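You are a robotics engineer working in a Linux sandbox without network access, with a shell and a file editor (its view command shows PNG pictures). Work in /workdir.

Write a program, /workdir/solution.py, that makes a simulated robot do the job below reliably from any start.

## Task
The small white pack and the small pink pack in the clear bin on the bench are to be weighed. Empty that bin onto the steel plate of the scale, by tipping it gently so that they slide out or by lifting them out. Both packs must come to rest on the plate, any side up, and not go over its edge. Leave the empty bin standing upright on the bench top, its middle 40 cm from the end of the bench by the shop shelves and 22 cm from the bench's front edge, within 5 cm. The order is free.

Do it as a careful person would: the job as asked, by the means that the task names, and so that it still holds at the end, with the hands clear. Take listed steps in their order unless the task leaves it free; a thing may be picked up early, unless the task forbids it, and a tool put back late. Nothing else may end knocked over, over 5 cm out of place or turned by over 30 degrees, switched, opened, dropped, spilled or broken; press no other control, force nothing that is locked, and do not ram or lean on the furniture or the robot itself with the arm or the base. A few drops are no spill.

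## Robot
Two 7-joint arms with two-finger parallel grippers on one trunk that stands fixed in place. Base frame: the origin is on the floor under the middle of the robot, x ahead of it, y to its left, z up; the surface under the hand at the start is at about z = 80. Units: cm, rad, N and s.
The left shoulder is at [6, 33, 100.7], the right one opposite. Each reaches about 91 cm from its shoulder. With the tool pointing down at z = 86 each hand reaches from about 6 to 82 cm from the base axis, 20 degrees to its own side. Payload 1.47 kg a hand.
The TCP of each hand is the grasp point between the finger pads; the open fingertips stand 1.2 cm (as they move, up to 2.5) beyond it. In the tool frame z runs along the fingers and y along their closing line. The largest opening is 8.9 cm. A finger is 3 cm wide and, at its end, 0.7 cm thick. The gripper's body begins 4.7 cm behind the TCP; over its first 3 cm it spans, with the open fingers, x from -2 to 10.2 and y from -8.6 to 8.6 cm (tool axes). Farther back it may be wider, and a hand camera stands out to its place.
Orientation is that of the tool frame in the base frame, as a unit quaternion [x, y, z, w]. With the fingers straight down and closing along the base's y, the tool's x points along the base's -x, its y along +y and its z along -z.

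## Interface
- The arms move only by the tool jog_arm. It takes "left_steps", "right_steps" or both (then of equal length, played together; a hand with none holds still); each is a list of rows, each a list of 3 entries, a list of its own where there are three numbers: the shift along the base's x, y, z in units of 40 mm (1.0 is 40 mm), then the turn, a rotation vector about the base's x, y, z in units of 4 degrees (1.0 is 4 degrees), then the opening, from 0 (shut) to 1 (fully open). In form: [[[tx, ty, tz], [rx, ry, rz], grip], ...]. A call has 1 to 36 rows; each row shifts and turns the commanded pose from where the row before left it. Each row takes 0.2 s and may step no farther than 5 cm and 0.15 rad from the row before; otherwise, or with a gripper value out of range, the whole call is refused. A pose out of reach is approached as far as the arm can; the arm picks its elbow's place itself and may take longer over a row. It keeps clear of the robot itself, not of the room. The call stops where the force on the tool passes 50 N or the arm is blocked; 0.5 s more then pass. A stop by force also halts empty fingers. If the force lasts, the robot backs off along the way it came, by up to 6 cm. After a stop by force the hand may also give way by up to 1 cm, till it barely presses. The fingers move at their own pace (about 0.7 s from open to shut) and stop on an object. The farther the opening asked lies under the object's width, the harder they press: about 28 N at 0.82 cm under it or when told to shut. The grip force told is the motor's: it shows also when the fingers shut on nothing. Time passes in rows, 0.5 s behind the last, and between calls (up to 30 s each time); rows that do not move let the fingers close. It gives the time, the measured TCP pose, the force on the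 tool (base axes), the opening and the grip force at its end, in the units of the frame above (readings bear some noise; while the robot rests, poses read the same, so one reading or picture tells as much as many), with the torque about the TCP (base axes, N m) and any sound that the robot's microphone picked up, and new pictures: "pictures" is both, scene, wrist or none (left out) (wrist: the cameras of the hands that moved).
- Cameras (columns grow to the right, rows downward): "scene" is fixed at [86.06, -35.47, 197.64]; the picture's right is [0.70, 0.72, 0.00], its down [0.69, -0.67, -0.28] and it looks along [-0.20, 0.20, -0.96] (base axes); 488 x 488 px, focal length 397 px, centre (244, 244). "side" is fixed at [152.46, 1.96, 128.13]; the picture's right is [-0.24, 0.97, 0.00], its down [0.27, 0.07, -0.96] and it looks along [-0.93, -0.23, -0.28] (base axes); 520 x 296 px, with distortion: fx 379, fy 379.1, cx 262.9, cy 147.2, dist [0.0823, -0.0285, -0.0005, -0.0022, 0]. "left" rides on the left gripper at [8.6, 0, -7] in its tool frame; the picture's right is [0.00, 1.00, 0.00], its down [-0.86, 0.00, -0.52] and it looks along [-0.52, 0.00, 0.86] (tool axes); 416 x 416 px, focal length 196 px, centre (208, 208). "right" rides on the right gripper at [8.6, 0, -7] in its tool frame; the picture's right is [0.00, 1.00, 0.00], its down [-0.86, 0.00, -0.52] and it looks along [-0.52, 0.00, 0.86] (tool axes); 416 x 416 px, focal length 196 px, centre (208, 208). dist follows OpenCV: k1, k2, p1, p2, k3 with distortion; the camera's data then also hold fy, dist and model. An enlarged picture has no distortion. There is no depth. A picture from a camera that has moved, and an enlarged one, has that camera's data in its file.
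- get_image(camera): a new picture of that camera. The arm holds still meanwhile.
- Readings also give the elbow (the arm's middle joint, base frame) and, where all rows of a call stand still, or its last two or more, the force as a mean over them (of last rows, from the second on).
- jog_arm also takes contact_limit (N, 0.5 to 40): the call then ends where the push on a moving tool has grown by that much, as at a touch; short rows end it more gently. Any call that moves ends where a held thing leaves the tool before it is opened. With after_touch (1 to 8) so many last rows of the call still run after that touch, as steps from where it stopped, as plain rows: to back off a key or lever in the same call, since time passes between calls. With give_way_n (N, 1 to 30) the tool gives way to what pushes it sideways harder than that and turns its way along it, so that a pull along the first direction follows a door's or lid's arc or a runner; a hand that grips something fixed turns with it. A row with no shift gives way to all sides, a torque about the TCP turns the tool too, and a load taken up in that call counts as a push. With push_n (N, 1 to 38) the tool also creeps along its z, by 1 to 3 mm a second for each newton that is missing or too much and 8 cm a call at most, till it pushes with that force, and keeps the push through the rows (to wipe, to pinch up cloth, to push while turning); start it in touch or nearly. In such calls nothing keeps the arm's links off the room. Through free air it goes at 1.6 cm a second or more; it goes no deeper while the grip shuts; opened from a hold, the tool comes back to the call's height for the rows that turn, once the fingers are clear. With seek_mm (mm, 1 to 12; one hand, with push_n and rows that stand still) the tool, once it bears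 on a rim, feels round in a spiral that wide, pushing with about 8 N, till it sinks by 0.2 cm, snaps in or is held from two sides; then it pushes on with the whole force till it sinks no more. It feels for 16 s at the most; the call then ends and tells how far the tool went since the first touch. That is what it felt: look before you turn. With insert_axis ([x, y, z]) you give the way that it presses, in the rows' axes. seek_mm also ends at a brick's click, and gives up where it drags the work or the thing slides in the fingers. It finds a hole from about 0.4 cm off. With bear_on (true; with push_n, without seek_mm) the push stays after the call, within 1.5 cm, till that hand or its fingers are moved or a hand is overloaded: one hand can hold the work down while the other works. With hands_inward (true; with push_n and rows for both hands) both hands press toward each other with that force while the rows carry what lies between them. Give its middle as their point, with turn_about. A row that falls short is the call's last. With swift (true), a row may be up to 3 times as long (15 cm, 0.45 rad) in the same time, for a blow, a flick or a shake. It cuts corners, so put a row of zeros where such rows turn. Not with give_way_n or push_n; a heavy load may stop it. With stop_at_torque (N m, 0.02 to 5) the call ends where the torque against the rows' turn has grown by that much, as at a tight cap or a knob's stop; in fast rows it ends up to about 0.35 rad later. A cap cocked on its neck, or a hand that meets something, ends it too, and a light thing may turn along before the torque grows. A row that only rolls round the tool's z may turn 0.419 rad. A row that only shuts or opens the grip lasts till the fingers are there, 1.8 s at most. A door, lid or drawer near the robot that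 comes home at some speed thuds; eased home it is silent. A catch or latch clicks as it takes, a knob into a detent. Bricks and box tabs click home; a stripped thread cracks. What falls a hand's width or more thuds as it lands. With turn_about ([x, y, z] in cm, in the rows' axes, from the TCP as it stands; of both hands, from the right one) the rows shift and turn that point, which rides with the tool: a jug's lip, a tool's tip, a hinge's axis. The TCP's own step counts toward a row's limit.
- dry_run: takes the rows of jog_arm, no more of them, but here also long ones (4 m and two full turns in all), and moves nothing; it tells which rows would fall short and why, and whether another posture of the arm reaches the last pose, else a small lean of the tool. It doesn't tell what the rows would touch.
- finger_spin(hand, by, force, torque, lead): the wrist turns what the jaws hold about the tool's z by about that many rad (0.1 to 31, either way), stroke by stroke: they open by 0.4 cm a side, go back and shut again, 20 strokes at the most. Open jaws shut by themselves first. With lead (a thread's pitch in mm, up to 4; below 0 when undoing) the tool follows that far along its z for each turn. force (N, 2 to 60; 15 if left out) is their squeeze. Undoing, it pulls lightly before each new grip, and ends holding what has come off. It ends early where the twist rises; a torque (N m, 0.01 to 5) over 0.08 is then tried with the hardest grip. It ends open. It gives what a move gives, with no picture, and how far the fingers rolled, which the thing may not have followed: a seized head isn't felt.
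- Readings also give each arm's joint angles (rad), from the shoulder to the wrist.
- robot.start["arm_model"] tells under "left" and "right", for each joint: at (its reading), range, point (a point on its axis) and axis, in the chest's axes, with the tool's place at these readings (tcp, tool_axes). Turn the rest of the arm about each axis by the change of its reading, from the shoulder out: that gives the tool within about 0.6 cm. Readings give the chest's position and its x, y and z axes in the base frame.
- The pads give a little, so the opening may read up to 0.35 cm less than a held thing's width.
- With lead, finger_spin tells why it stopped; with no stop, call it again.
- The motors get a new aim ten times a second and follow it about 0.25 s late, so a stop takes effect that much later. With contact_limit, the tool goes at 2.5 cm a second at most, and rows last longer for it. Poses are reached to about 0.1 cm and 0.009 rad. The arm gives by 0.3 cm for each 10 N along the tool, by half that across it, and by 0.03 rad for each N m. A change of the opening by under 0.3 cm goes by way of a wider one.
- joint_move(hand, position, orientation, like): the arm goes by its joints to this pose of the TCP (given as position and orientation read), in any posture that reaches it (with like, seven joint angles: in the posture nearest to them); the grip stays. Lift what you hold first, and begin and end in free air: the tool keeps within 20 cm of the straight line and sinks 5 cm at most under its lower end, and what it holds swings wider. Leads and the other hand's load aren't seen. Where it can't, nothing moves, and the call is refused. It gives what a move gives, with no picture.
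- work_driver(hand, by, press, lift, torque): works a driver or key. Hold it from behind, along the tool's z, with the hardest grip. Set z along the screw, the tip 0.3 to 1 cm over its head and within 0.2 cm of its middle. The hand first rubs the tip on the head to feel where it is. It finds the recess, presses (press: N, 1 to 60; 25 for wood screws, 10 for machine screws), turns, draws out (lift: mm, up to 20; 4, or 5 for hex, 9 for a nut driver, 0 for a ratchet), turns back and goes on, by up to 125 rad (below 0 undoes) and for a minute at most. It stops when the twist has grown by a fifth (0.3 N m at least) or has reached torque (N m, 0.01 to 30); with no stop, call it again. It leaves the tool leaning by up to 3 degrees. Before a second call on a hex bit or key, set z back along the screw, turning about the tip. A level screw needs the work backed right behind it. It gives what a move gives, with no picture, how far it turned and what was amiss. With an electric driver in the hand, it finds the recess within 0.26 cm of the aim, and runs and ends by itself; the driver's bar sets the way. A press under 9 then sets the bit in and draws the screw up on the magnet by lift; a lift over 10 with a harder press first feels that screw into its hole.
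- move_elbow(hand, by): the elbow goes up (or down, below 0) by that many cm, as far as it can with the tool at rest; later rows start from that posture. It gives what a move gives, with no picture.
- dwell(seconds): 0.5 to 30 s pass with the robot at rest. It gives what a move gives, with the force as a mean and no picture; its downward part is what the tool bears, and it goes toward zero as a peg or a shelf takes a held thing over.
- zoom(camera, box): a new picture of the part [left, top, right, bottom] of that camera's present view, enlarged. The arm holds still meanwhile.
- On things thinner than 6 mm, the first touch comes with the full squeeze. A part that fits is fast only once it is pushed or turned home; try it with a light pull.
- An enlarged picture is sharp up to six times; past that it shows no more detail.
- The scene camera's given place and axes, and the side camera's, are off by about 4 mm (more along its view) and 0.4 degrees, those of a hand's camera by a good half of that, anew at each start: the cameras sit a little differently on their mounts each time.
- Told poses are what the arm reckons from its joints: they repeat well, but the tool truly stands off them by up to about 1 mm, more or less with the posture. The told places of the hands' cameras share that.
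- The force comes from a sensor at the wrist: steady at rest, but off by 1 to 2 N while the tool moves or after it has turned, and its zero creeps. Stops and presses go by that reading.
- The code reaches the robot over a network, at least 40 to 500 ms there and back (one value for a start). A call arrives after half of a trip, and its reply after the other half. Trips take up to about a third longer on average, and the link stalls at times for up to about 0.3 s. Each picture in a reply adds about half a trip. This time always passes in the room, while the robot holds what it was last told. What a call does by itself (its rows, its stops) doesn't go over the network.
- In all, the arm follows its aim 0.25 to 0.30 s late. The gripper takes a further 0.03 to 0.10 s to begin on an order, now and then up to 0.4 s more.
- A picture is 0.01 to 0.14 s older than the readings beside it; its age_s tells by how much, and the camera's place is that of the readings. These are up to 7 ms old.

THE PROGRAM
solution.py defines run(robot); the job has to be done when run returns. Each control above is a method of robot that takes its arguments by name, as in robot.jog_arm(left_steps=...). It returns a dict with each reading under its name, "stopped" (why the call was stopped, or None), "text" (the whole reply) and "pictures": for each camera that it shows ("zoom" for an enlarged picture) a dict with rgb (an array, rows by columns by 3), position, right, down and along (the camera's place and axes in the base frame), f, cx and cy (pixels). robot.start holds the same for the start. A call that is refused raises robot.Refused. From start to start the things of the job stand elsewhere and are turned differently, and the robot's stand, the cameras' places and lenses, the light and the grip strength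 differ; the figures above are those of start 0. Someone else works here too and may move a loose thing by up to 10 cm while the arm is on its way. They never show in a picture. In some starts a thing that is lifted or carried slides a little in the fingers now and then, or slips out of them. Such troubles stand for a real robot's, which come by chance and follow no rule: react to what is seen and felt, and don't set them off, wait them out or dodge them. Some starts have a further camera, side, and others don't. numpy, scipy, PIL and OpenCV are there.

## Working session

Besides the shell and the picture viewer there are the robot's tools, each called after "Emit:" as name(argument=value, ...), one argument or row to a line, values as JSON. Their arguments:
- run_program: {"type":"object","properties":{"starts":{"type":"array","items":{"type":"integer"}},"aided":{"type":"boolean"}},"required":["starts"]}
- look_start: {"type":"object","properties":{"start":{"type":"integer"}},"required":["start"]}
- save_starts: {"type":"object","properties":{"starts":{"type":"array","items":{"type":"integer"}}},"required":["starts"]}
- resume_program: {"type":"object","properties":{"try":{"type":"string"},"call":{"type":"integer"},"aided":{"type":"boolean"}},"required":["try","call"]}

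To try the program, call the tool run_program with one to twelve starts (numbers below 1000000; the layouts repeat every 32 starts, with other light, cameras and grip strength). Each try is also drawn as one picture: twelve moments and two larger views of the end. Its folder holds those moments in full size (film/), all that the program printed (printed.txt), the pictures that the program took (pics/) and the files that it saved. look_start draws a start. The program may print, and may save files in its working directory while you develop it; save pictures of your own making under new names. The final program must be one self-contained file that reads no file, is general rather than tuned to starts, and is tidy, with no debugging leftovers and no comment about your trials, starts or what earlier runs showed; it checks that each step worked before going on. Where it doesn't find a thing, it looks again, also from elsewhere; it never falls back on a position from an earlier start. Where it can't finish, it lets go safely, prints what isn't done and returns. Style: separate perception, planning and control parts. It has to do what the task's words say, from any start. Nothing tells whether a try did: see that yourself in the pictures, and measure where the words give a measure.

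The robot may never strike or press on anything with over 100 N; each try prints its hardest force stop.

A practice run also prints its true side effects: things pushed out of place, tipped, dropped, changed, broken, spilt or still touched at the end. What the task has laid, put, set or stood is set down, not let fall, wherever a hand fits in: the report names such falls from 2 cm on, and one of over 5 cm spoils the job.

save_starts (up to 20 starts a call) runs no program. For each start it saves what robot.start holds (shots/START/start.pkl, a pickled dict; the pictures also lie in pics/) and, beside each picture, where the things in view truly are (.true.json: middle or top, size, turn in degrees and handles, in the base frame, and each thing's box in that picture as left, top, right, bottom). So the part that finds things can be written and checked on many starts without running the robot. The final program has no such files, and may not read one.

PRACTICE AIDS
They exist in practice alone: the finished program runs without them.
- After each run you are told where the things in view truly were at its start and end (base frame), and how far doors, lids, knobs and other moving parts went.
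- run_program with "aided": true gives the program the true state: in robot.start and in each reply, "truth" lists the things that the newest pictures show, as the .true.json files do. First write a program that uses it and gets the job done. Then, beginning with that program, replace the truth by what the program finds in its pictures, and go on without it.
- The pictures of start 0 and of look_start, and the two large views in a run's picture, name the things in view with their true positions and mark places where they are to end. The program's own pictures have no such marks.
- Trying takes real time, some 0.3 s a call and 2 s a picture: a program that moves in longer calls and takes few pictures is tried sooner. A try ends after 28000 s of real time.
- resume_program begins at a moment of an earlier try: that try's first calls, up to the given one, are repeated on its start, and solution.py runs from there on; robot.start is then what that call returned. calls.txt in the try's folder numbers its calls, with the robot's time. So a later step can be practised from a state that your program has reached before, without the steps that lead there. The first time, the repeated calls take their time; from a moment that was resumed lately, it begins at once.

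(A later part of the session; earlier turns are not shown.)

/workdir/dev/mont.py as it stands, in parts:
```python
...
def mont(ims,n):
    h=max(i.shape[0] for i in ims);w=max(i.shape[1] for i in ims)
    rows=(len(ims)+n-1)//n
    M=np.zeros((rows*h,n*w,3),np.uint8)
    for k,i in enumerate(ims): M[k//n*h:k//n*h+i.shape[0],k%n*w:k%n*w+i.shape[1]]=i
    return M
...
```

View /workdir/dev/o.png

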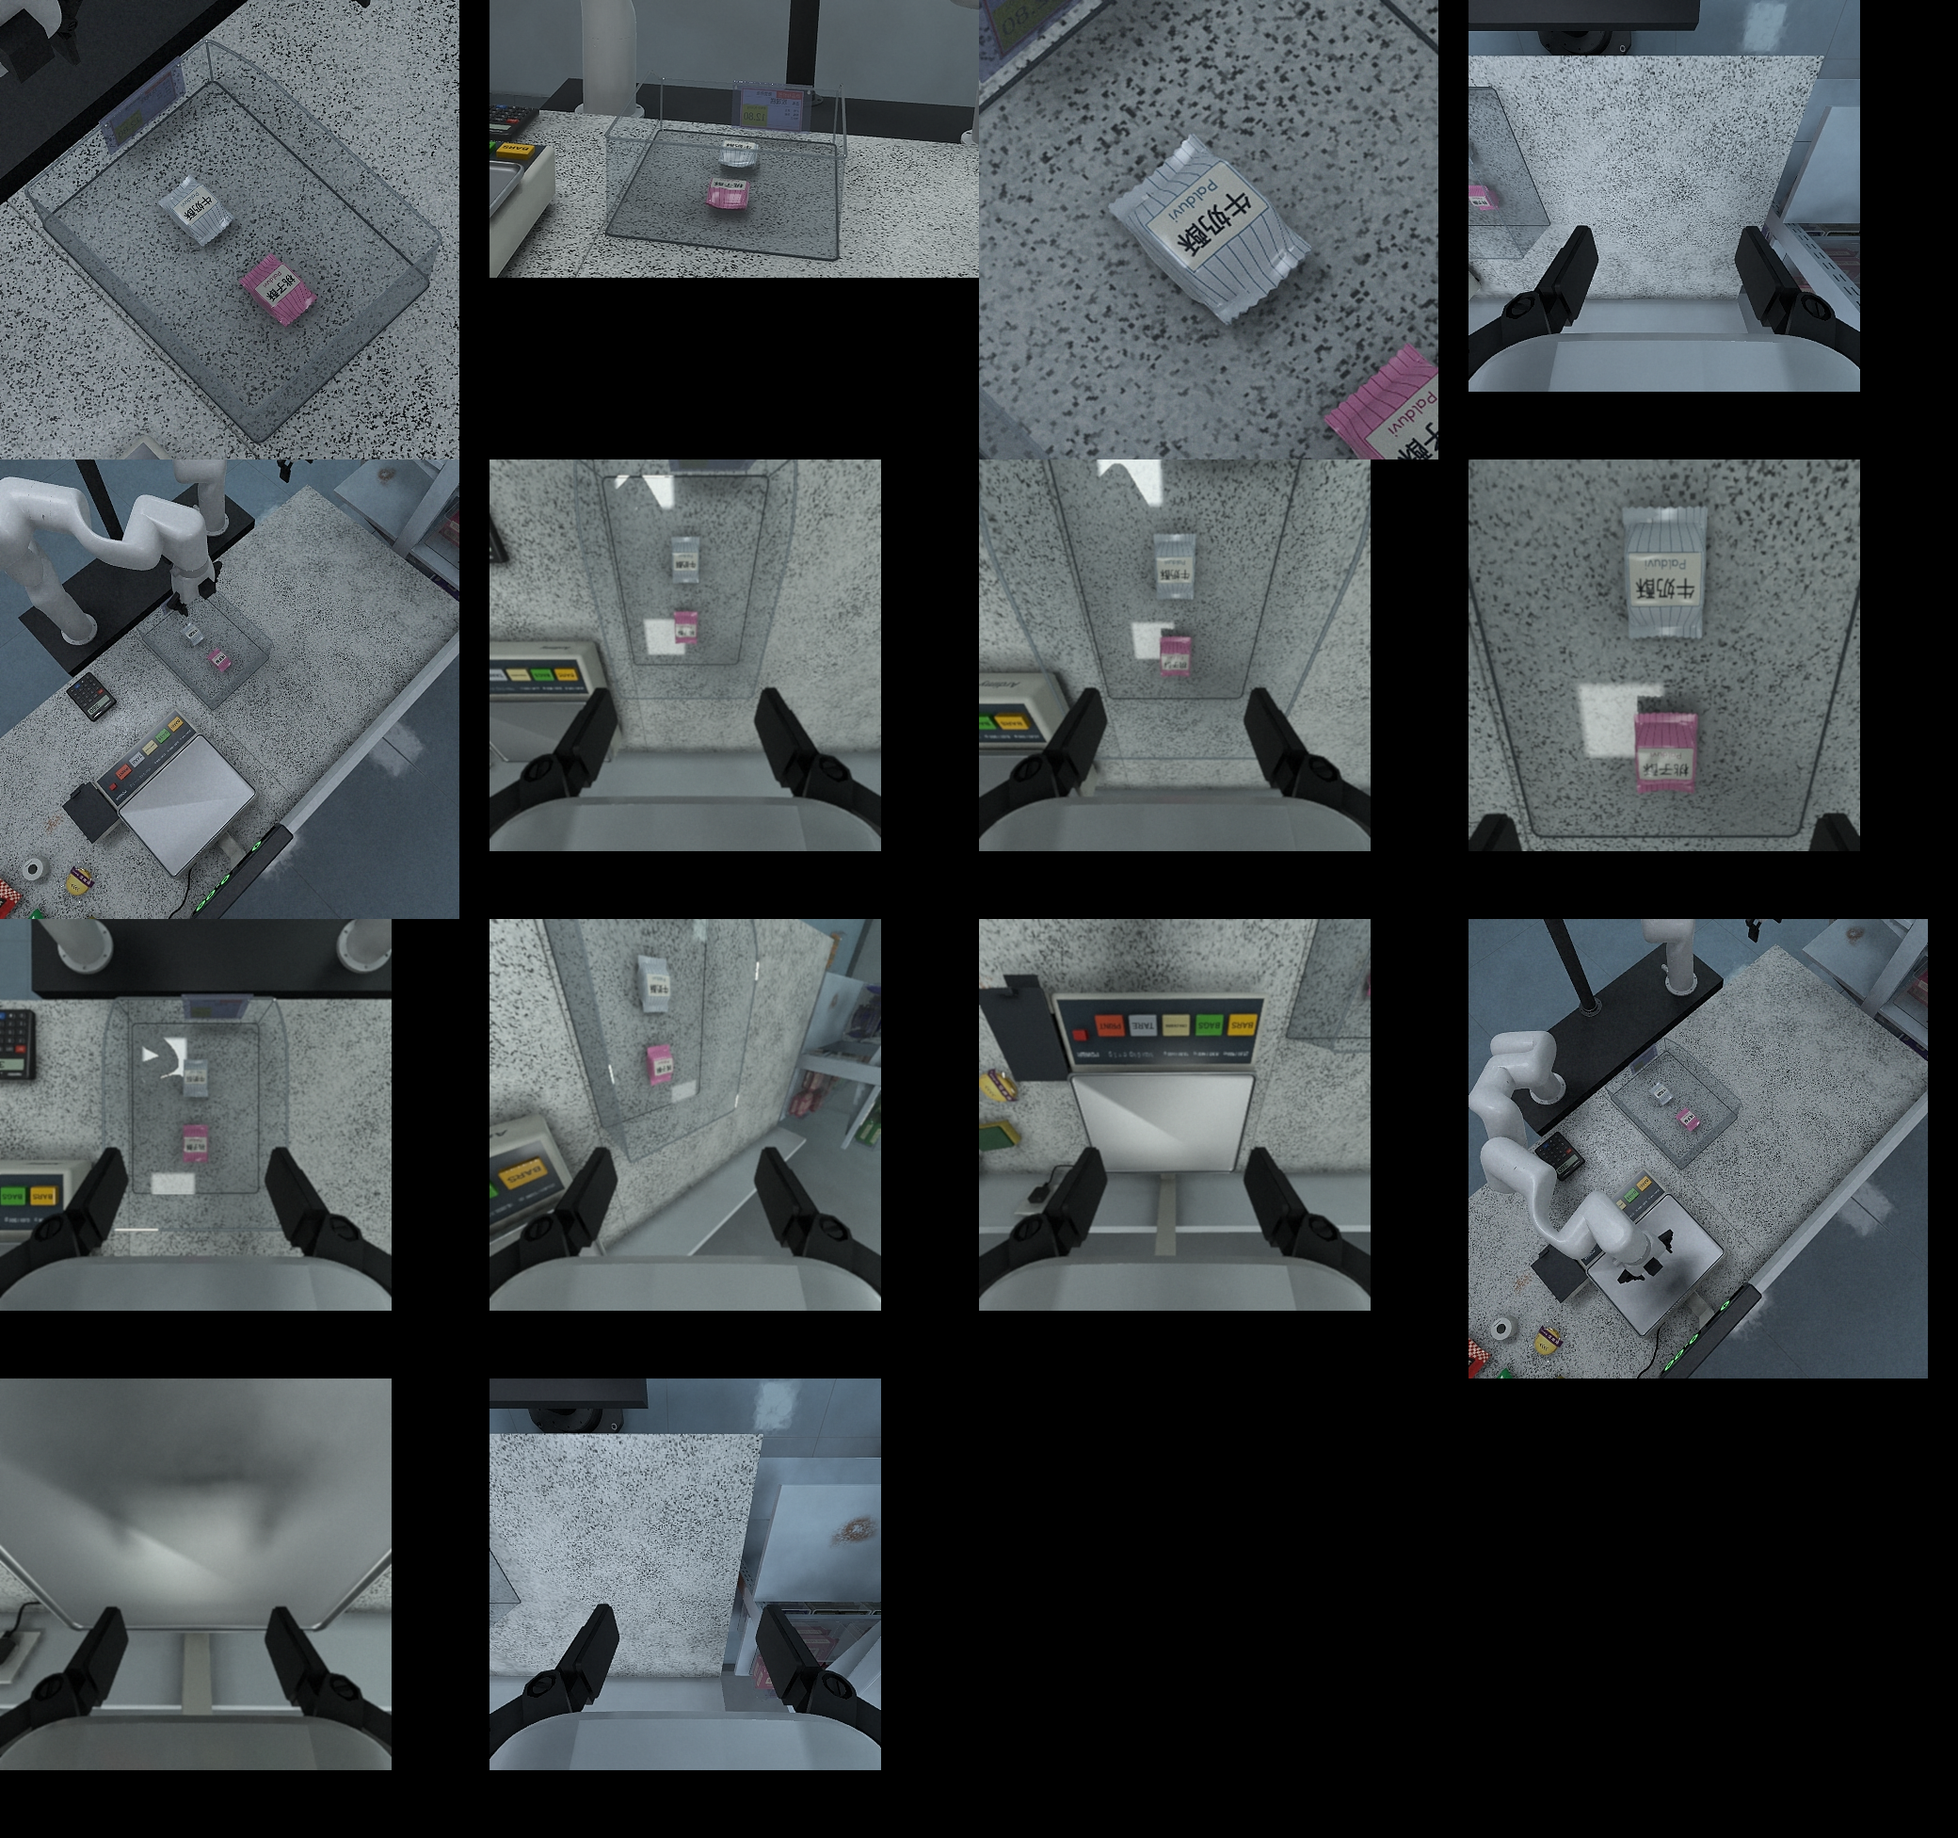

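```bash
cd /workdir; cat > dev/geo.py <<'E'
import numpy as np, cv2
def project(p,X):
    d=np.asarray(X,float)-p['position']
    z=d@p['along']
    x=d@p['right']/z; y=d@p['down']/z
    if p.get('dist') is not None:
        k1,k2,p1,p2,k3=p['dist']; r2=x*x+y*y; k=1+k1*r2+k2*r2*r2+k3*r2**3
        x,y=x*k+2*p1*x*y+p2*(r2+2*x*x), y*k+p1*(r2+2*y*y)+2*p2*x*y
    return np.stack([p['cx']+p['f']*x,p['cy']+p.get('fy',p['f'])*y],-1)
def ortho(p,z,x0,x1,y0,y1,res):
    xs=np.arange(x0,x1,res); ys=np.arange(y0,y1,res)
    X,Y=np.meshgrid(xs,ys,indexing='ij')
    uv=project(p,np.stack([X,Y,np.full_like(X,z)],-1)).astype(np.float32)-0.5
    return cv2.remap(p['rgb'],uv[...,0],uv[...,1],cv2.INTER_CUBIC)
def planeimg(p,o,a,b,na,nb,res):
    A,B=np.meshgrid(np.arange(0,na,res),np.arange(0,nb,res),indexing='ij')
    uv=project(p,np.array(o)+A[...,None]*np.array(a)+B[...,None]*np.array(b)).astype(np.float32)-0.5
    return cv2.remap(p['rgb'],uv[...,0],uv[...,1],cv2.INTER_CUBIC)
def grid(im,res,step=5):
    im=im.copy()
    for k in range(0,im.shape[0],int(round(step/res))): im[k,::6]=(255,255,0)
    for k in range(0,im.shape[1],int(round(step/res))): im[::6,k]=(255,255,0)
    return im
E
cat > dev/t1.py <<'E'
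import pickle,sys
sys.path.insert(0,'dev')
from geo import *; from mont import mont
P=pickle.load(open('runs/004_start0/explore.pkl','rb'))
ims=[]
for i,z in [(5,80.3),(8,80.3),(8,92.4),(0,92.4)]:
    ims.append(grid(ortho(P[i][1],z,24.6,65.6,-22,9,0.0625),0.0625))
for i,y in [(9,6.2),(0,6.2),(0,-20.2),(3,6.2)]:
    ims.append(grid(planeimg(P[i][1],[24.6,y,80],[1,0,0],[0,0,1],41,20,0.0625),0.0625))
cv2.imwrite('dev/o.png',mont([np.clip(i[:,:,::-1]*1.4,0,255).astype(np.uint8) for i in ims],4))
E
python3 dev/t1.py
```

```text
(no output)
```

View /workdir/dev/o.png

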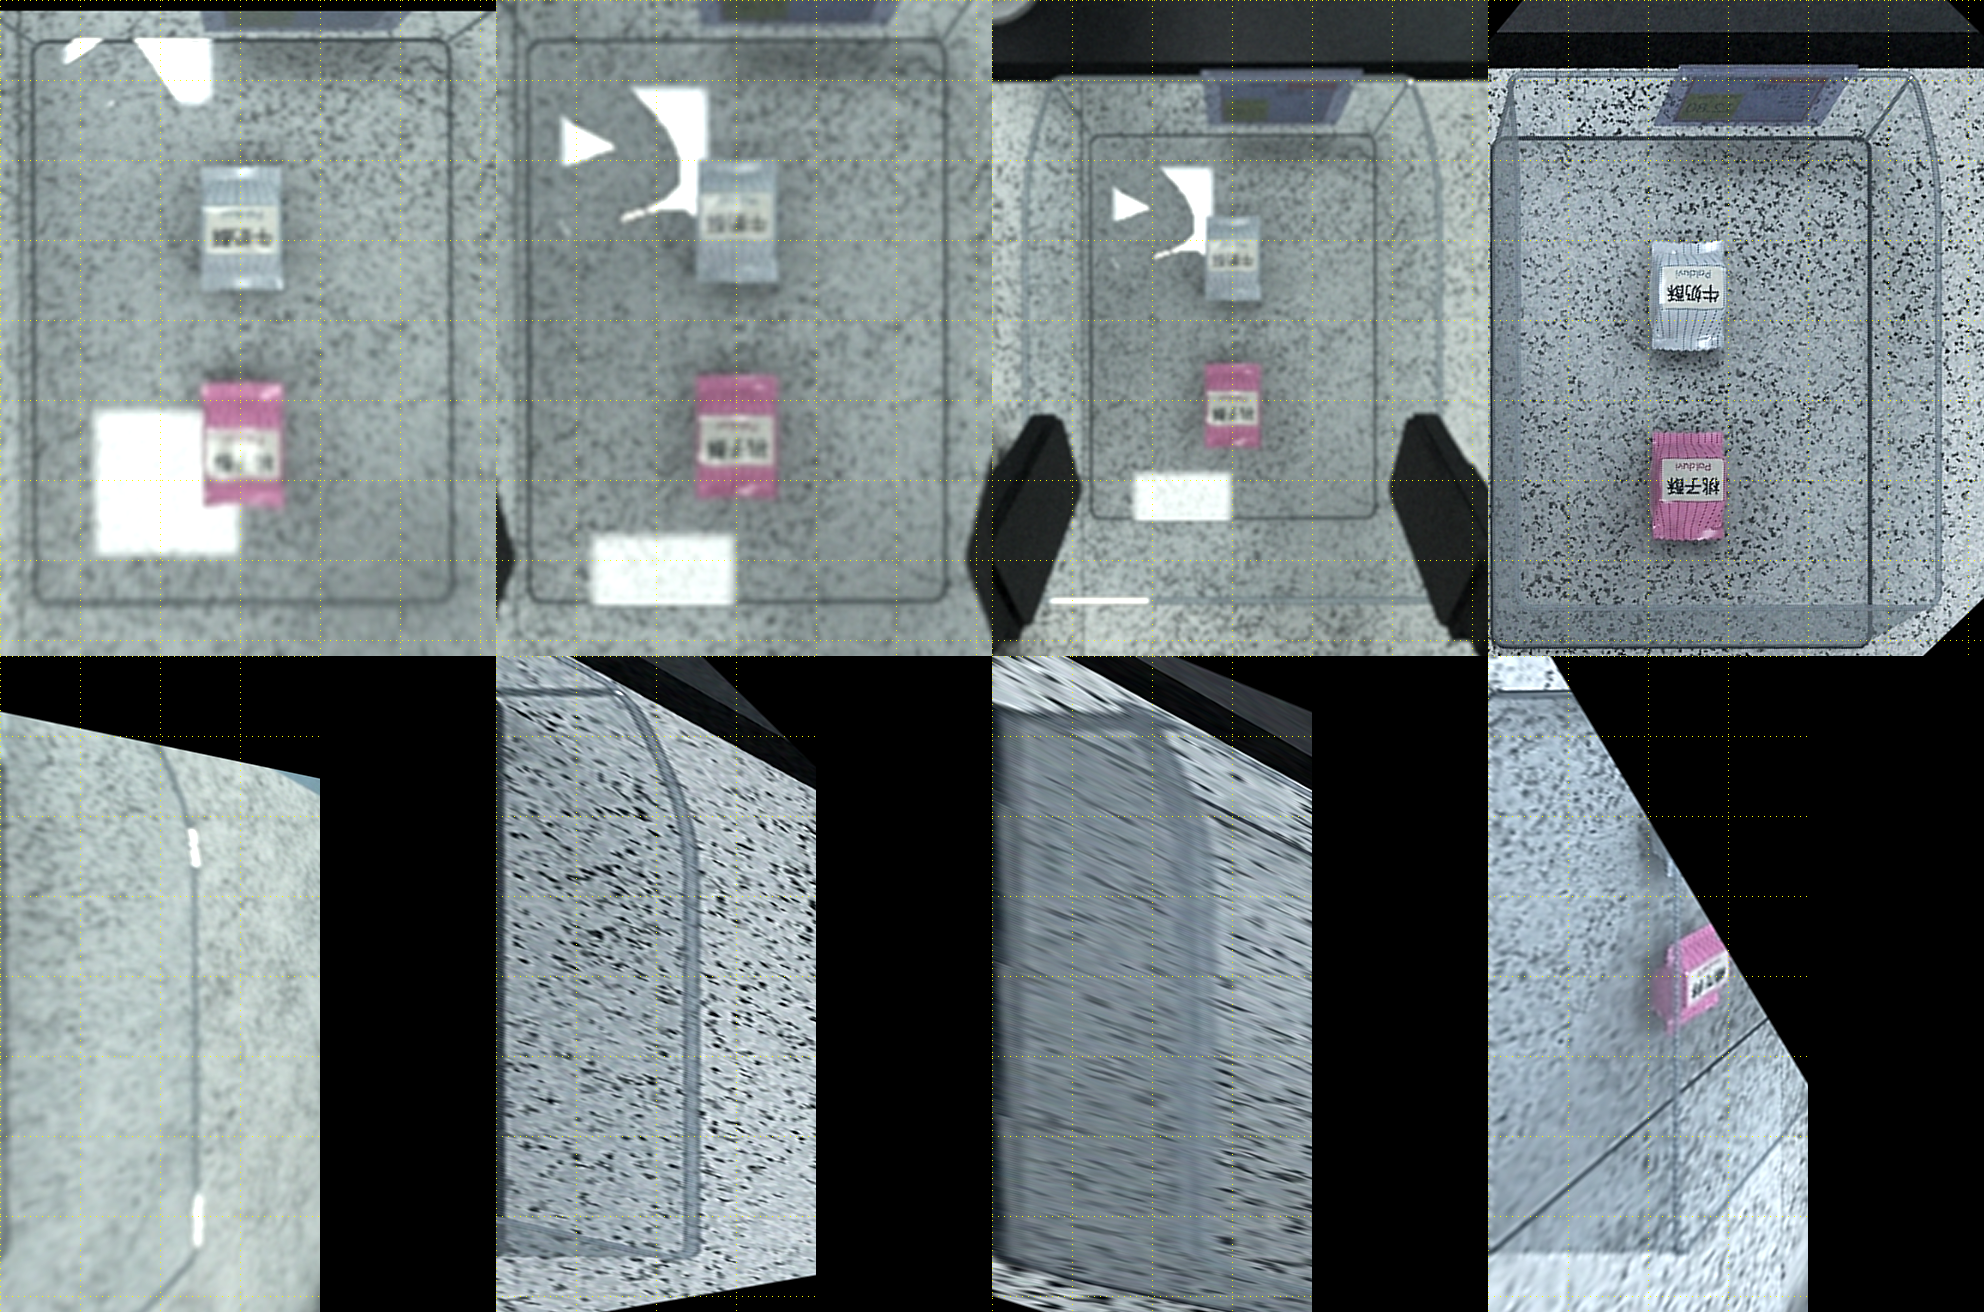

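```bash
cd /workdir; cat > solution.py <<'E'
import numpy as np, pickle
from scipy.spatial.transform import Rotation as R
def project(p,X):
    d=np.asarray(X,float)-p['position']
    return np.array([p['cx']+p['f']*d@p['right']/(d@p['along']),p['cy']+p['f']*d@p['down']/(d@p['along'])])
def att(yaw,lean): return R.from_euler('ZYX',[yaw,-lean,180],degrees=True)
def run(robot):
    st=dict(robot.start); pics=[]; T={}
    def upd(r,tag):
        st.update(r)
        for t in r.get('truth',[]):
            if 'size' in t: T[t['name']]=t
        for c,p in r.get('pictures',{}).items(): pics.append((tag,c,p,{k:dict(v) for k,v in T.items()}))
        if 'time' in r:
            print(tag,r['time'],'STOP' if r['stopped'] else '',r['stopped'],*[(h[0],r[h+'_position'],r[h+'_opening'],r[h+'_gripper_force'],r[h+'_wrist_force'],r[h+'_joint angles']) for h in('left','right')])
            known=('time','left_','right_','chest','left joints','right joints')
            for l in r['text'].split('\n'):
                if not l.startswith(known): print('     >>',l)
            print('      ',[(n[:4],t['centre'],t['yaw'],t['tilt']) for n,t in T.items() if 'pack' in n or 'bin' in n])
    upd(robot.start,'start')
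    G={'left':1.0,'right':1.0}
    def move(tag,goals,step=3,still=0,**k):
        D={}
        for h,(pos,rot) in goals.items():
            p0=np.array(st[h+'_position']);r0=R.from_quat(st[h+'_orientation'])
            D[h]=(np.array(pos)-p0,(rot*r0.inv()).as_rotvec())
        n=max(2,int(np.ceil(max(max(np.linalg.norm(d)/step,np.linalg.norm(w)/0.1) for d,w in D.values()))))
        n=min(n,36-still)
        rows={h+'_steps':[[list(d/n/4),list(np.degrees(w)/n/4),G[h]]]*n+[[[0,0,0],[0,0,0],G[h]]]*still for h,(d,w) in D.items()}
        r=robot.jog_arm(**rows,**k); upd(r,tag); return r
    def grip(tag,hs,g,**k):
        for h in hs: G[h]=g
        r=robot.jog_arm(**{h+'_steps':[[[0,0,0],[0,0,0],g]] for h in hs},**k); upd(r,tag)
    def zoom(tag,c,box):
        upd(robot.zoom(camera=c,box=box),tag+'_'+c)
    # roll
    rows={}
    for h in G:
        j7=st[h+'_joint angles'][6]; ax=robot.start['arm_model'][h]['axis'][6][2]
        s=-np.sign(j7)*np.sign(ax)
        rows[h+'_steps']=[[[0,0,(118-st[h+'_position'][2])/4/12],[0,0,s*15/4],1.0]]*12
    rows={h:[[[0,0,(118-st[h[:-6]+'_position'][2])/4/24],[0,0,v[0][1][2]/2],1.0]]*24 for h,v in rows.items()}
    upd(robot.jog_arm(**rows),'roll')
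    pl=np.array(T['scale platter']['top']) if 'scale platter' in T else None
    move('survey',{'left':([35,50,115],att(0,20)),'right':([45,-45,118],att(0,31))},pictures='both')
    zoom('survey','scene',[0,0,244,244]);zoom('survey','scene',[244,0,488,244]);zoom('survey','scene',[0,244,244,488]);zoom('survey','scene',[244,244,488,488])
    move('scale',{'right':([66,-44,112],att(0,31))},pictures='wrist')
    pl=np.array(T['scale platter']['top'])
    for name,dy in (('peach biscuit pack',-4),('milk biscuit pack',7)):
      for attempt in range(3):
        b=np.array(T['rose cake bin']['centre'])
        for k,(dx,ddy) in enumerate([(-8,-6),(-8,6),(2,0)]):
            move('bin%d'%k,{'right':([b[0]+dx,b[1]+ddy,108],att(0,25))},pictures='wrist')
        c=np.array(T[name]['centre']); yaw=(T[name]['yaw']+180)%180-90
        move('pre',{'right':([c[0],c[1],96],att(yaw,20))},pictures='wrist')
        c=np.array(T[name]['centre']); yaw=(T[name]['yaw']+180)%180-90
        move('pre2',{'right':([c[0],c[1],88],att(yaw,20))},pictures='wrist')
        c=np.array(T[name]['centre']); yaw=(T[name]['yaw']+180)%180-90
        move('down',{'right':([c[0],c[1],c[2]+0.9],att(yaw,20))},step=1,contact_limit=6,pictures='wrist')
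        grip('close',['right'],0.0,pictures='wrist')
        r=move('lift',{'right':([c[0],c[1],97],att(yaw,20))},step=2,still=3,pictures='wrist')
        if st['right_opening']>2:
            r=move('carry',{'right':([pl[0]-4,pl[1]+dy,96],att(0,20))},pictures='both')
        if st['right_opening']>2:
            r=move('lower',{'right':([pl[0]-4,pl[1]+dy,pl[2]+1.5],att(0,20))},step=0.8,contact_limit=3,pictures='wrist')
        ok=st['right_opening']>2
        grip('open',['right'],0.8,pictures='wrist')
        G['right']=1.0
        p=np.array(st['right_position'])
        move('up',{'right':([p[0]-3,p[1],102],att(0,25))},pictures='both')
        if ok: break
    b=np.array(T['rose cake bin']['centre'])
    G['left']=G['right']=0.6
    move('overbin',{'right':([b[0],b[1]-13,102],att(0,10)),'left':([b[0],b[1]+13,102],att(0,10))},pictures='both')
    b=np.array(T['rose cake bin']['centre'])
    move('overbin2',{'right':([b[0],b[1]-13,96],att(0,10)),'left':([b[0],b[1]+13,96],att(0,10))},pictures='wrist')
    move('straddle',{'right':([b[0],b[1]-13,89.8],att(0,10)),'left':([b[0],b[1]+13,89.8],att(0,10))},step=1,still=3,contact_limit=6,pictures='wrist')
    grip('closebin',['left','right'],0.0)
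    move('liftbin',{'right':([b[0],b[1]-13,91.3],att(0,10)),'left':([b[0],b[1]+13,91.3],att(0,10))},step=0.5,still=4,pictures='both')
    g=np.array([pl[0]-34,pl[1]+73])
    move('carrybin',{'right':([g[0],g[1]-13,91.3],att(0,10)),'left':([g[0],g[1]+13,91.3],att(0,10))},step=2,still=3,pictures='both')
    move('lowerbin',{'right':([g[0],g[1]-13,89.5],att(0,10)),'left':([g[0],g[1]+13,89.5],att(0,10))},step=0.4,still=3,pictures='wrist')
    grip('openbin',['left','right'],0.5)
    move('upbin',{'right':([g[0],g[1]-13,102],att(0,10)),'left':([g[0],g[1]+13,102],att(0,10))},step=2,pictures='both')
    pickle.dump(pics,open('rec.pkl','wb'))
E
```

```text
(no output)
```

Emit:
run_program(
  starts=[0],
  aided=true,
)

```text
start 0: the program ran to its end; ended at 91 s after 40 calls; force stops 0; side effects: none; picture: runs/005_start0/film.png
truly, at the start (base frame, cm): milk biscuit pack middle [38.7, -7.0, 81.9], turned -90.0 degrees; scale platter top [78.0, -44.0, 89.1], turned -90.0 degrees; peach biscuit pack middle [51.7, -7.0, 81.9], turned -90.0 degrees; rose cake bin middle [44.6, -7.0, 86.2], turned -90.0 degrees; weighing bench top [36.0, -21.0, 80.0], turned -90.0 degrees; bars key middle [59.2, -31.9, 88.0], slid to -0.0 (shut 0.0, open 0.3); bags key middle [59.2, -36.8, 88.0], slid to -0.0 (shut 0.0, open 0.3); crackers key middle [59.2, -41.8, 88.0], slid to -0.0 (shut 0.0, open 0.3); calculator middle [31.7, -45.0, 81.0], turned -90.0 degrees
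truly, at the end (base frame, cm): milk biscuit pack middle [73.9, -37.0, 90.6], turned -90.0 degrees; scale platter top [78.0, -44.0, 89.1], turned -90.0 degrees; peach biscuit pack middle [74.0, -48.0, 90.6], turned -90.0 degrees; rose cake bin middle [44.3, 28.9, 86.2], turned -90.0 degrees; weighing bench top [36.0, -21.0, 80.0], turned -90.0 degrees
truly, parts that move: bars key slides from 0 (shut) to 3 (open) mm: -0 at the start, -0 to -0 on the way, -0 at the end; bags key slides from 0 (shut) to 3 (open) mm: -0 at the start, -0 to -0 on the way, -0 at the end; crackers key slides from 0 (shut) to 3 (open) mm: -0 at the start, -0 to -0 on the way, -0 at the end; tare key slides from 0 (shut) to 3 (open) mm: -0 at the start, -0 to -0 on the way, -0 at the end; print key slides from 0 (shut) to 3 (open) mm: -0 at the start, -0 to -0 on the way, -0 at the end; scale power switch slides from 0 (shut) to 24 (open) mm: 24 at the start, 24 to 24 on the way, 24 at the end; label roll lid turns from 0 (shut) to 105 (open) degrees: -0 at the start, -0 to -0 on the way, -0 at the end; scale platter slides from -2 (shut) to 6 (open) mm: 0 at the start, 0 to 0.1 on the way, 0 at the end
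]
closebin 77.5  None ('l', [44.63, 6.13, 89.74], 0.39, 26.4, [0.5, 2.4, 0.5], [0.295, 0.003, 0.351, 2.292, -0.175, 0.716, 0.771]) ('r', [44.61, -20.13, 89.78], 0.39, 26.3, [0.1, -2.7, 0.1], [0.021, -0.23, 0.323, 2.536, 0.023, 0.66, 0.326])
       [('milk', [73.9, -37.0, 90.6], -90.0, 90), ('peac', [74.0, -48.0, 90.6], -90.0, 90), ('rose', [44.6, -7.0, 86.2], -90.0, 0), ('roun', [72.0, -81.0, 81.0], -78.0, 90)]
liftbin 79.8  None ('l', [44.55, 6.18, 91.07], 0.39, 26.0, [0.5, 4.9, -4.5], [0.295, -0.021, 0.349, 2.276, -0.141, 0.756, 0.74]) ('r', [44.5, -20.11, 90.99], 0.39, 26.1, [-0.3, -4.9, -4.1], [0.026, -0.253, 0.318, 2.515, 0.035, 0.71, 0.318])
       [('milk', [73.9, -37.0, 90.6], -90.0, 90), ('peac', [74.0, -48.0, 90.6], -90.0, 90), ('rose', [44.5, -7.0, 87.5], -90.0, 0), ('roun', [72.0, -81.0, 81.0], -78.0, 90)]
carrybin 84.9  None ('l', [43.99, 42.08, 91.49], 0.39, 26.0, [0.1, 6.1, -2.3], [-0.005, -0.321, -0.251, 2.567, -0.031, 0.717, -0.229]) ('r', [44.11, 15.83, 91.12], 0.39, 26.1, [-0.3, -6.3, -6.3], [0.506, 0.555, 0.576, 1.56, -0.513, 1.072, 1.241])
       [('milk', [73.9, -37.0, 90.6], -90.0, 90), ('peac', [74.0, -48.0, 90.6], -90.0, 90), ('rose', [44.1, 28.9, 87.2], -90.0, 1), ('roun', [72.0, -81.0, 81.0], -78.0, 90)]
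lowerbin 87.2  None ('l', [44.24, 41.96, 90.74], 0.39, 26.5, [-6.5, 4.1, 18.8], [-0.009, -0.302, -0.236, 2.58, -0.054, 0.681, -0.204]) ('r', [44.26, 15.72, 89.78], 0.39, 25.8, [2.5, -8.9, -3.2], [0.497, 0.56, 0.569, 1.595, -0.518, 1.018, 1.25])
       [('milk', [73.9, -37.0, 90.6], -90.0, 90), ('peac', [74.0, -48.0, 90.6], -90.0, 90), ('rose', [44.3, 28.8, 86.2], -90.0, 0), ('roun', [72.0, -81.0, 81.0], -78.0, 90)]
openbin 88.5  None ('l', [44.0, 41.73, 89.54], 4.41, 0.1, [0.0, 0.1, -0.2], [-0.007, -0.286, -0.234, 2.602, -0.052, 0.648, -0.202]) ('r', [43.92, 16.36, 90.09], 4.41, 0.0, [0.0, 0.2, 0.1], [0.501, 0.559, 0.576, 1.592, -0.515, 1.011, 1.25])
       [('milk', [73.9, -37.0, 90.6], -90.0, 90), ('peac', [74.0, -48.0, 90.6], -90.0, 90), ('rose', [44.3, 28.9, 86.2], -90.0, 0), ('roun', [72.0, -81.0, 81.0], -78.0, 90)]
upbin 90.5  None ('l', [43.99, 41.99, 101.96], 4.41, 0.1, [0.3, 0.1, -0.3], [0.021, -0.442, -0.237, 2.351, -0.079, 1.054, -0.171]) ('r', [44.0, 15.96, 101.96], 4.41, 0.0, [0.4, -0.1, -0.2], [0.527, 0.482, 0.597, 1.353, -0.429, 1.311, 1.157])
       [('milk', [73.9, -37.0, 90.6], -90.0, 90), ('peac', [74.0, -48.0, 90.6], -90.0, 90), ('rose', [44.3, 28.9, 86.2], -90.0, 0), ('roun', [72.0, -81.0, 81.0], -78.0, 90)]
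```

```bash
cd /workdir; grep -v "^       \[" runs/005_start0/printed.txt | sed 's/None//' | cut -c1-290 | head -36
```

```text
start 0.0   ('l', [43.03, 17.05, 107.34], 8.89, 0.1, [0.0, 0.0, 0.0], [0.641, -0.262, -0.201, 2.002, -0.052, 1.398, -2.686]) ('r', [34.64, -18.28, 116.53], 8.89, 0.0, [0.0, 0.0, 0.0], [1.215, -0.553, -0.475, 1.901, -0.246, 1.738, -2.381])
roll 5.4   ('l', [42.99, 17.04, 117.9], 8.89, 0.1, [0.6, -0.5, -0.5], [0.297, -0.185, 0.093, 1.625, 0.017, 1.702, 0.393]) ('r', [34.65, -18.21, 117.96], 8.89, 0.0, [-2.4, 0.4, -2.6], [0.478, -0.443, -0.002, 1.85, 0.0, 1.738, 0.476])
survey 8.4   ('l', [34.98, 50.09, 114.96], 8.89, 0.0, [0.2, -0.9, -0.4], [0.115, -0.82, -0.464, 2.204, -0.239, 1.354, -0.265]) ('r', [44.98, -45.05, 117.91], 8.89, 0.0, [-1.3, 0.0, -1.5], [0.382, -0.726, -0.504, 2.164, -0.304, 1.091, -0.033])
scale 12.0   ('l', [34.97, 50.07, 114.99], 8.89, 0.1, [0.5, -0.8, -0.2], [0.113, -0.822, -0.461, 2.206, -0.241, 1.353, -0.264]) ('r', [65.94, -44.03, 112.13], 8.89, 0.0, [-1.5, 0.1, -1.4], [0.616, 0.077, -0.86, 1.747, 0.234, 0.82, -0.344])
bin0 16.4   ('l', [34.96, 50.06, 115.0], 8.89, 0.0, [0.1, -0.5, 0.0], [0.113, -0.822, -0.461, 2.206, -0.241, 1.353, -0.264]) ('r', [36.67, -12.97, 107.86], 8.89, 0.1, [-1.8, 0.2, -1.6], [0.705, -0.663, 0.024, 2.428, -0.311, 1.061, 0.834])
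bin1 17.9   ('l', [34.97, 50.06, 115.0], 8.89, 0.1, [0.4, -0.8, -0.1], [0.127, -0.827, -0.468, 2.206, -0.25, 1.354, -0.257]) ('r', [36.58, -0.98, 108.0], 8.89, 0.0, [-1.7, 0.3, -1.7], [0.712, -0.344, 0.22, 2.164, -0.305, 1.066, 1.045])
bin2 19.3   ('l', [34.97, 50.08, 114.99], 8.89, 0.0, [0.8, -0.6, -0.1], [0.127, -0.827, -0.468, 2.206, -0.25, 1.354, -0.257]) ('r', [46.61, -7.01, 108.04], 8.89, 0.1, [-1.8, 0.2, -1.8], [0.613, -0.257, 0.058, 2.112, -0.309, 0.962, 0.805])
pre 21.0   ('l', [34.98, 50.06, 114.99], 8.89, 0.0, [0.4, -1.0, -0.4], [0.127, -0.826, -0.468, 2.206, -0.25, 1.354, -0.255]) ('r', [51.75, -6.99, 96.02], 8.89, 0.1, [-1.8, 0.4, -1.5], [0.56, 0.007, 0.01, 2.155, -0.288, 0.702, 0.77])
pre2 22.2   ('l', [34.98, 50.06, 114.99], 8.89, 0.1, [0.5, -0.8, 0.1], [0.127, -0.826, -0.468, 2.206, -0.25, 1.354, -0.255]) ('r', [51.59, -6.97, 87.92], 8.89, 0.1, [-2.0, 0.2, -2.2], [0.557, 0.138, 0.0, 2.246, -0.407, 0.496, 0.89])
down 24.9   ('l', [34.99, 50.06, 114.99], 8.89, 0.2, [0.7, -1.2, 0.2], [0.127, -0.826, -0.468, 2.206, -0.248, 1.354, -0.257]) ('r', [51.77, -7.05, 82.82], 8.89, 0.1, [-0.3, -0.1, 0.1], [0.564, 0.251, -0.031, 2.264, -0.482, 0.365, 0.965])
close 26.7   ('l', [34.99, 50.06, 114.99], 8.89, 0.1, [0.5, -1.0, -0.2], [0.127, -0.826, -0.468, 2.206, -0.248, 1.354, -0.257]) ('r', [51.78, -7.01, 83.1], 4.72, 27.5, [0.2, -0.3, 3.1], [0.567, 0.244, -0.033, 2.265, -0.487, 0.368, 0.972])
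lift 29.4   ('l', [34.99, 50.06, 114.99], 8.89, 0.0, [0.2, -0.9, -0.2], [0.127, -0.826, -0.468, 2.206, -0.248, 1.354, -0.257]) ('r', [51.69, -7.08, 96.75], 4.72, 28.0, [-0.4, 0.0, -0.4], [0.541, -0.003, 0.031, 2.143, -0.284, 0.726, 0.764])
carry 34.0   ('l', [34.99, 50.06, 114.99], 8.89, 0.1, [0.6, -0.7, -0.5], [0.127, -0.826, -0.468, 2.206, -0.248, 1.354, -0.257]) ('r', [73.89, -47.9, 95.96], 4.72, 28.1, [-0.1, 0.1, -0.4], [-0.051, 0.557, -0.248, 1.426, 0.283, 0.85, -0.396])
lower 36.9 STOP stopped in row 7 (right hand): the force on the tool changed by as much as was asked; the commanded pose now lies on the row's line, as far along as the tool got ('l', [34.99, 50.06, 114.99], 8.89, 0.1, [0.4, -1.0, -0.5], [0.127, -0.826, -0.468, 2.206, -0.248, 1.354, -0.257
     >> stopped in row 7 (right hand): the force on the tool changed by as much as was asked; the commanded pose now lies on the row's line, as far along as the tool got
open 38.0   ('l', [34.99, 50.06, 114.99], 8.89, 0.2, [0.4, -1.2, -0.4], [0.127, -0.826, -0.468, 2.206, -0.248, 1.354, -0.257]) ('r', [74.05, -47.99, 91.78], 7.14, 0.0, [-0.2, -0.1, 0.2], [-0.058, 0.6, -0.23, 1.478, 0.302, 0.754, -0.419])
up 40.2   ('l', [34.99, 50.06, 114.99], 8.89, 0.1, [0.1, -0.8, -0.2], [0.127, -0.826, -0.468, 2.206, -0.248, 1.354, -0.257]) ('r', [71.03, -47.99, 101.88], 8.89, 0.0, [0.1, -0.1, 0.3], [-0.051, 0.361, -0.244, 1.587, 0.279, 0.799, -0.417])
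bin0 44.3   ('l', [34.99, 50.06, 114.99], 8.89, 0.1, [0.6, -0.9, 0.1], [0.127, -0.826, -0.468, 2.206, -0.248, 1.354, -0.257]) ('r', [36.5, -13.03, 108.01], 8.89, 0.1, [0.3, 0.1, 0.1], [0.297, -0.716, 0.332, 2.433, -0.03, 1.031, 0.6])
bin1 45.9   ('l', [34.98, 50.06, 114.99], 8.89, 0.0, [0.4, -0.8, -0.3], [0.126, -0.826, -0.466, 2.206, -0.25, 1.354, -0.257]) ('r', [36.6, -0.95, 108.08], 8.89, 0.0, [0.2, -0.1, 0.3], [0.23, -0.431, 0.616, 2.175, -0.091, 1.026, 0.878])
bin2 47.4   ('l', [34.98, 50.07, 114.98], 8.89, 0.0, [0.6, -0.7, -0.2], [0.126, -0.826, -0.468, 2.206, -0.248, 1.354, -0.257]) ('r', [46.56, -7.0, 107.96], 8.89, 0.1, [0.0, 0.3, 0.3], [0.141, -0.298, 0.471, 2.128, -0.14, 0.923, 0.682])
pre 49.0   ('l', [34.99, 50.06, 114.99], 8.89, 0.1, [0.4, -1.1, -0.5], [0.127, -0.826, -0.468, 2.206, -0.248, 1.354, -0.257]) ('r', [38.72, -6.96, 95.98], 8.89, 0.0, [-0.1, 0.2, -0.1], [0.216, -0.386, 0.527, 2.494, -0.068, 0.724, 0.784])
pre2 50.5   ('l', [35.0, 50.06, 114.99], 8.89, 0.1, [0.7, -0.9, -0.2], [0.126, -0.826, -0.468, 2.206, -0.248, 1.354, -0.257]) ('r', [38.71, -7.0, 87.94], 8.89, 0.0, [0.3, -0.1, 0.2], [0.12, -0.22, 0.628, 2.602, -0.225, 0.476, 0.942])
down 53.2   ('l', [34.99, 50.06, 114.99], 8.89, 0.0, [0.5, -0.8, -0.2], [0.126, -0.826, -0.468, 2.206, -0.248, 1.354, -0.257]) ('r', [38.75, -6.98, 82.85], 8.89, 0.1, [0.1, -0.2, 0.1], [-0.026, -0.045, 0.724, 2.62, -0.616, 0.339, 1.26])
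close 55.0   ('l', [34.97, 50.06, 115.0], 8.89, 0.1, [0.5, -1.0, 0.0], [0.126, -0.826, -0.468, 2.206, -0.248, 1.354, -0.257]) ('r', [38.77, -6.9, 83.11], 4.76, 28.2, [-2.6, -0.9, 9.1], [-0.021, -0.054, 0.724, 2.618, -0.599, 0.344, 1.244])
lift 57.7   ('l', [34.99, 50.06, 114.99], 8.89, 0.0, [0.5, -0.7, -0.2], [0.126, -0.826, -0.468, 2.206, -0.248, 1.354, -0.257]) ('r', [38.65, -7.14, 96.7], 4.72, 27.8, [-0.1, -0.1, -0.5], [0.222, -0.401, 0.515, 2.485, -0.047, 0.75, 0.759])
carry 61.5   ('l', [34.99, 50.06, 114.99], 8.89, 0.0, [0.0, -1.0, -0.5], [0.126, -0.826, -0.466, 2.206, -0.248, 1.354, -0.257]) ('r', [74.08, -37.07, 96.12], 4.72, 27.8, [0.0, 0.1, -0.1], [-0.152, 0.49, 0.108, 1.517, -0.04, 0.794, -0.042])
lower 64.2 STOP stopped in row 6 (right hand): the force on the tool changed by as much as was asked; the commanded pose now lies on the row's line, as far along as the tool got ('l', [34.99, 50.06, 114.99], 8.89, 0.0, [0.1, -1.0, -0.3], [0.126, -0.826, -0.468, 2.206, -0.248, 1.354, -0.257
     >> stopped in row 6 (right hand): the force on the tool changed by as much as was asked; the commanded pose now lies on the row's line, as far along as the tool got
open 65.5   ('l', [34.99, 50.06, 114.99], 8.89, 0.1, [0.5, -1.0, -0.2], [0.126, -0.826, -0.468, 2.206, -0.248, 1.354, -0.257]) ('r', [73.99, -36.97, 92.05], 7.14, 0.0, [0.0, 0.0, 0.2], [-0.145, 0.522, 0.099, 1.588, -0.051, 0.684, -0.033])
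up 67.1   ('l', [34.98, 50.07, 114.99], 8.89, 0.0, [0.3, -0.6, -0.6], [0.126, -0.826, -0.468, 2.206, -0.248, 1.354, -0.257]) ('r', [70.99, -36.96, 102.05], 8.89, 0.1, [0.3, -0.1, 0.3], [-0.175, 0.286, 0.12, 1.686, -0.003, 0.737, -0.073])
overbin 71.1   ('l', [44.54, 6.03, 102.04], 5.26, 0.0, [0.5, -0.3, -0.2], [0.3, -0.141, 0.337, 2.073, -0.063, 1.063, 0.665]) ('r', [44.56, -20.04, 102.0], 5.26, 0.1, [-0.2, 0.2, -0.4], [0.03, -0.386, 0.286, 2.3, 0.059, 1.045, 0.281])
overbin2 72.4   ('l', [44.6, 6.01, 96.02], 5.26, 0.0, [0.1, -1.1, 0.1], [0.298, -0.089, 0.346, 2.196, -0.094, 0.892, 0.698]) ('r', [44.58, -19.99, 96.01], 5.26, 0.0, [-0.2, 0.1, -0.3], [0.03, -0.332, 0.304, 2.429, 0.052, 0.866, 0.297])
straddle 76.2   ('l', [44.59, 6.04, 89.73], 5.26, 0.1, [0.0, 0.3, -0.3], [0.295, 0.003, 0.351, 2.292, -0.173, 0.714, 0.771]) ('r', [44.57, -20.0, 89.78], 5.26, 0.1, [0.1, 0.1, 0.0], [0.021, -0.23, 0.326, 2.536, 0.021, 0.66, 0.333])
closebin 77.5   ('l', [44.63, 6.13, 89.74], 0.39, 26.4, [0.5, 2.4, 0.5], [0.295, 0.003, 0.351, 2.292, -0.175, 0.716, 0.771]) ('r', [44.61, -20.13, 89.78], 0.39, 26.3, [0.1, -2.7, 0.1], [0.021, -0.23, 0.323, 2.536, 0.023, 0.66, 0.326])
liftbin 79.8   ('l', [44.55, 6.18, 91.07], 0.39, 26.0, [0.5, 4.9, -4.5], [0.295, -0.021, 0.349, 2.276, -0.141, 0.756, 0.74]) ('r', [44.5, -20.11, 90.99], 0.39, 26.1, [-0.3, -4.9, -4.1], [0.026, -0.253, 0.318, 2.515, 0.035, 0.71, 0.318])
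carrybin 84.9   ('l', [43.99, 42.08, 91.49], 0.39, 26.0, [0.1, 6.1, -2.3], [-0.005, -0.321, -0.251, 2.567, -0.031, 0.717, -0.229]) ('r', [44.11, 15.83, 91.12], 0.39, 26.1, [-0.3, -6.3, -6.3], [0.506, 0.555, 0.576, 1.56, -0.513, 1.072, 1.241])
```

View /workdir/runs/005_start0/film.png

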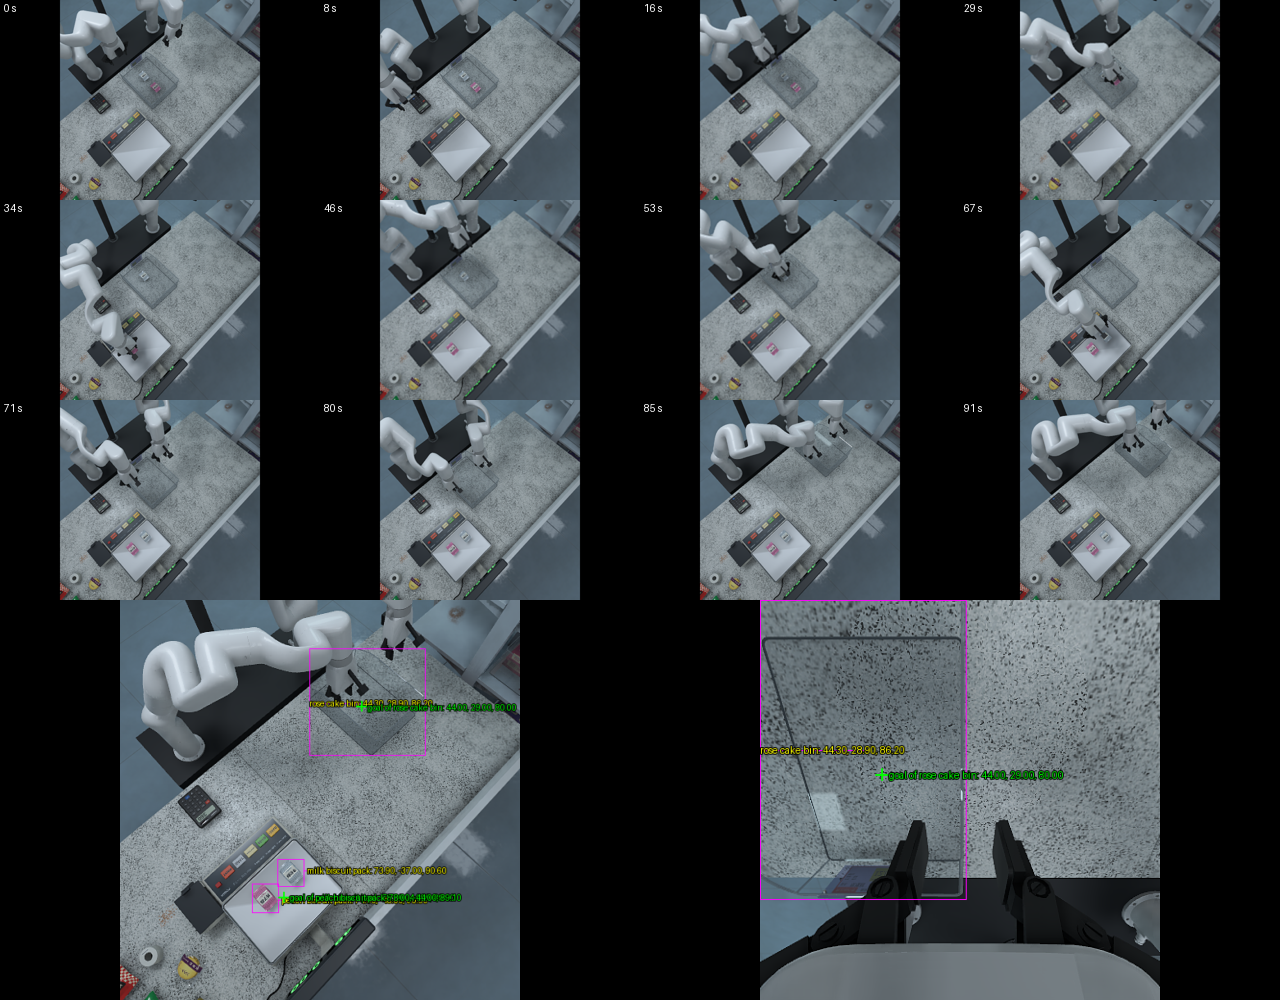

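```bash
cd /workdir; python3 - <<'E'
s=open('solution.py').read()
s=s.replace("def run(robot):\n","def run(robot):\n    log=open('log.txt','w')\n    def print(*a): log.write(' '.join(map(str,a))+'\\n'); log.flush()\n")
s=s.replace("c[2]+0.9","c[2]+1.1").replace("b[1]-13,","b[1]-13.13,").replace("b[1]+13,","b[1]+13.13,").replace("g[1]-13,","g[1]-13.13,").replace("g[1]+13,","g[1]+13.13,")
open('solution.py','w').write(s)
E
```

```text
(no output)
```

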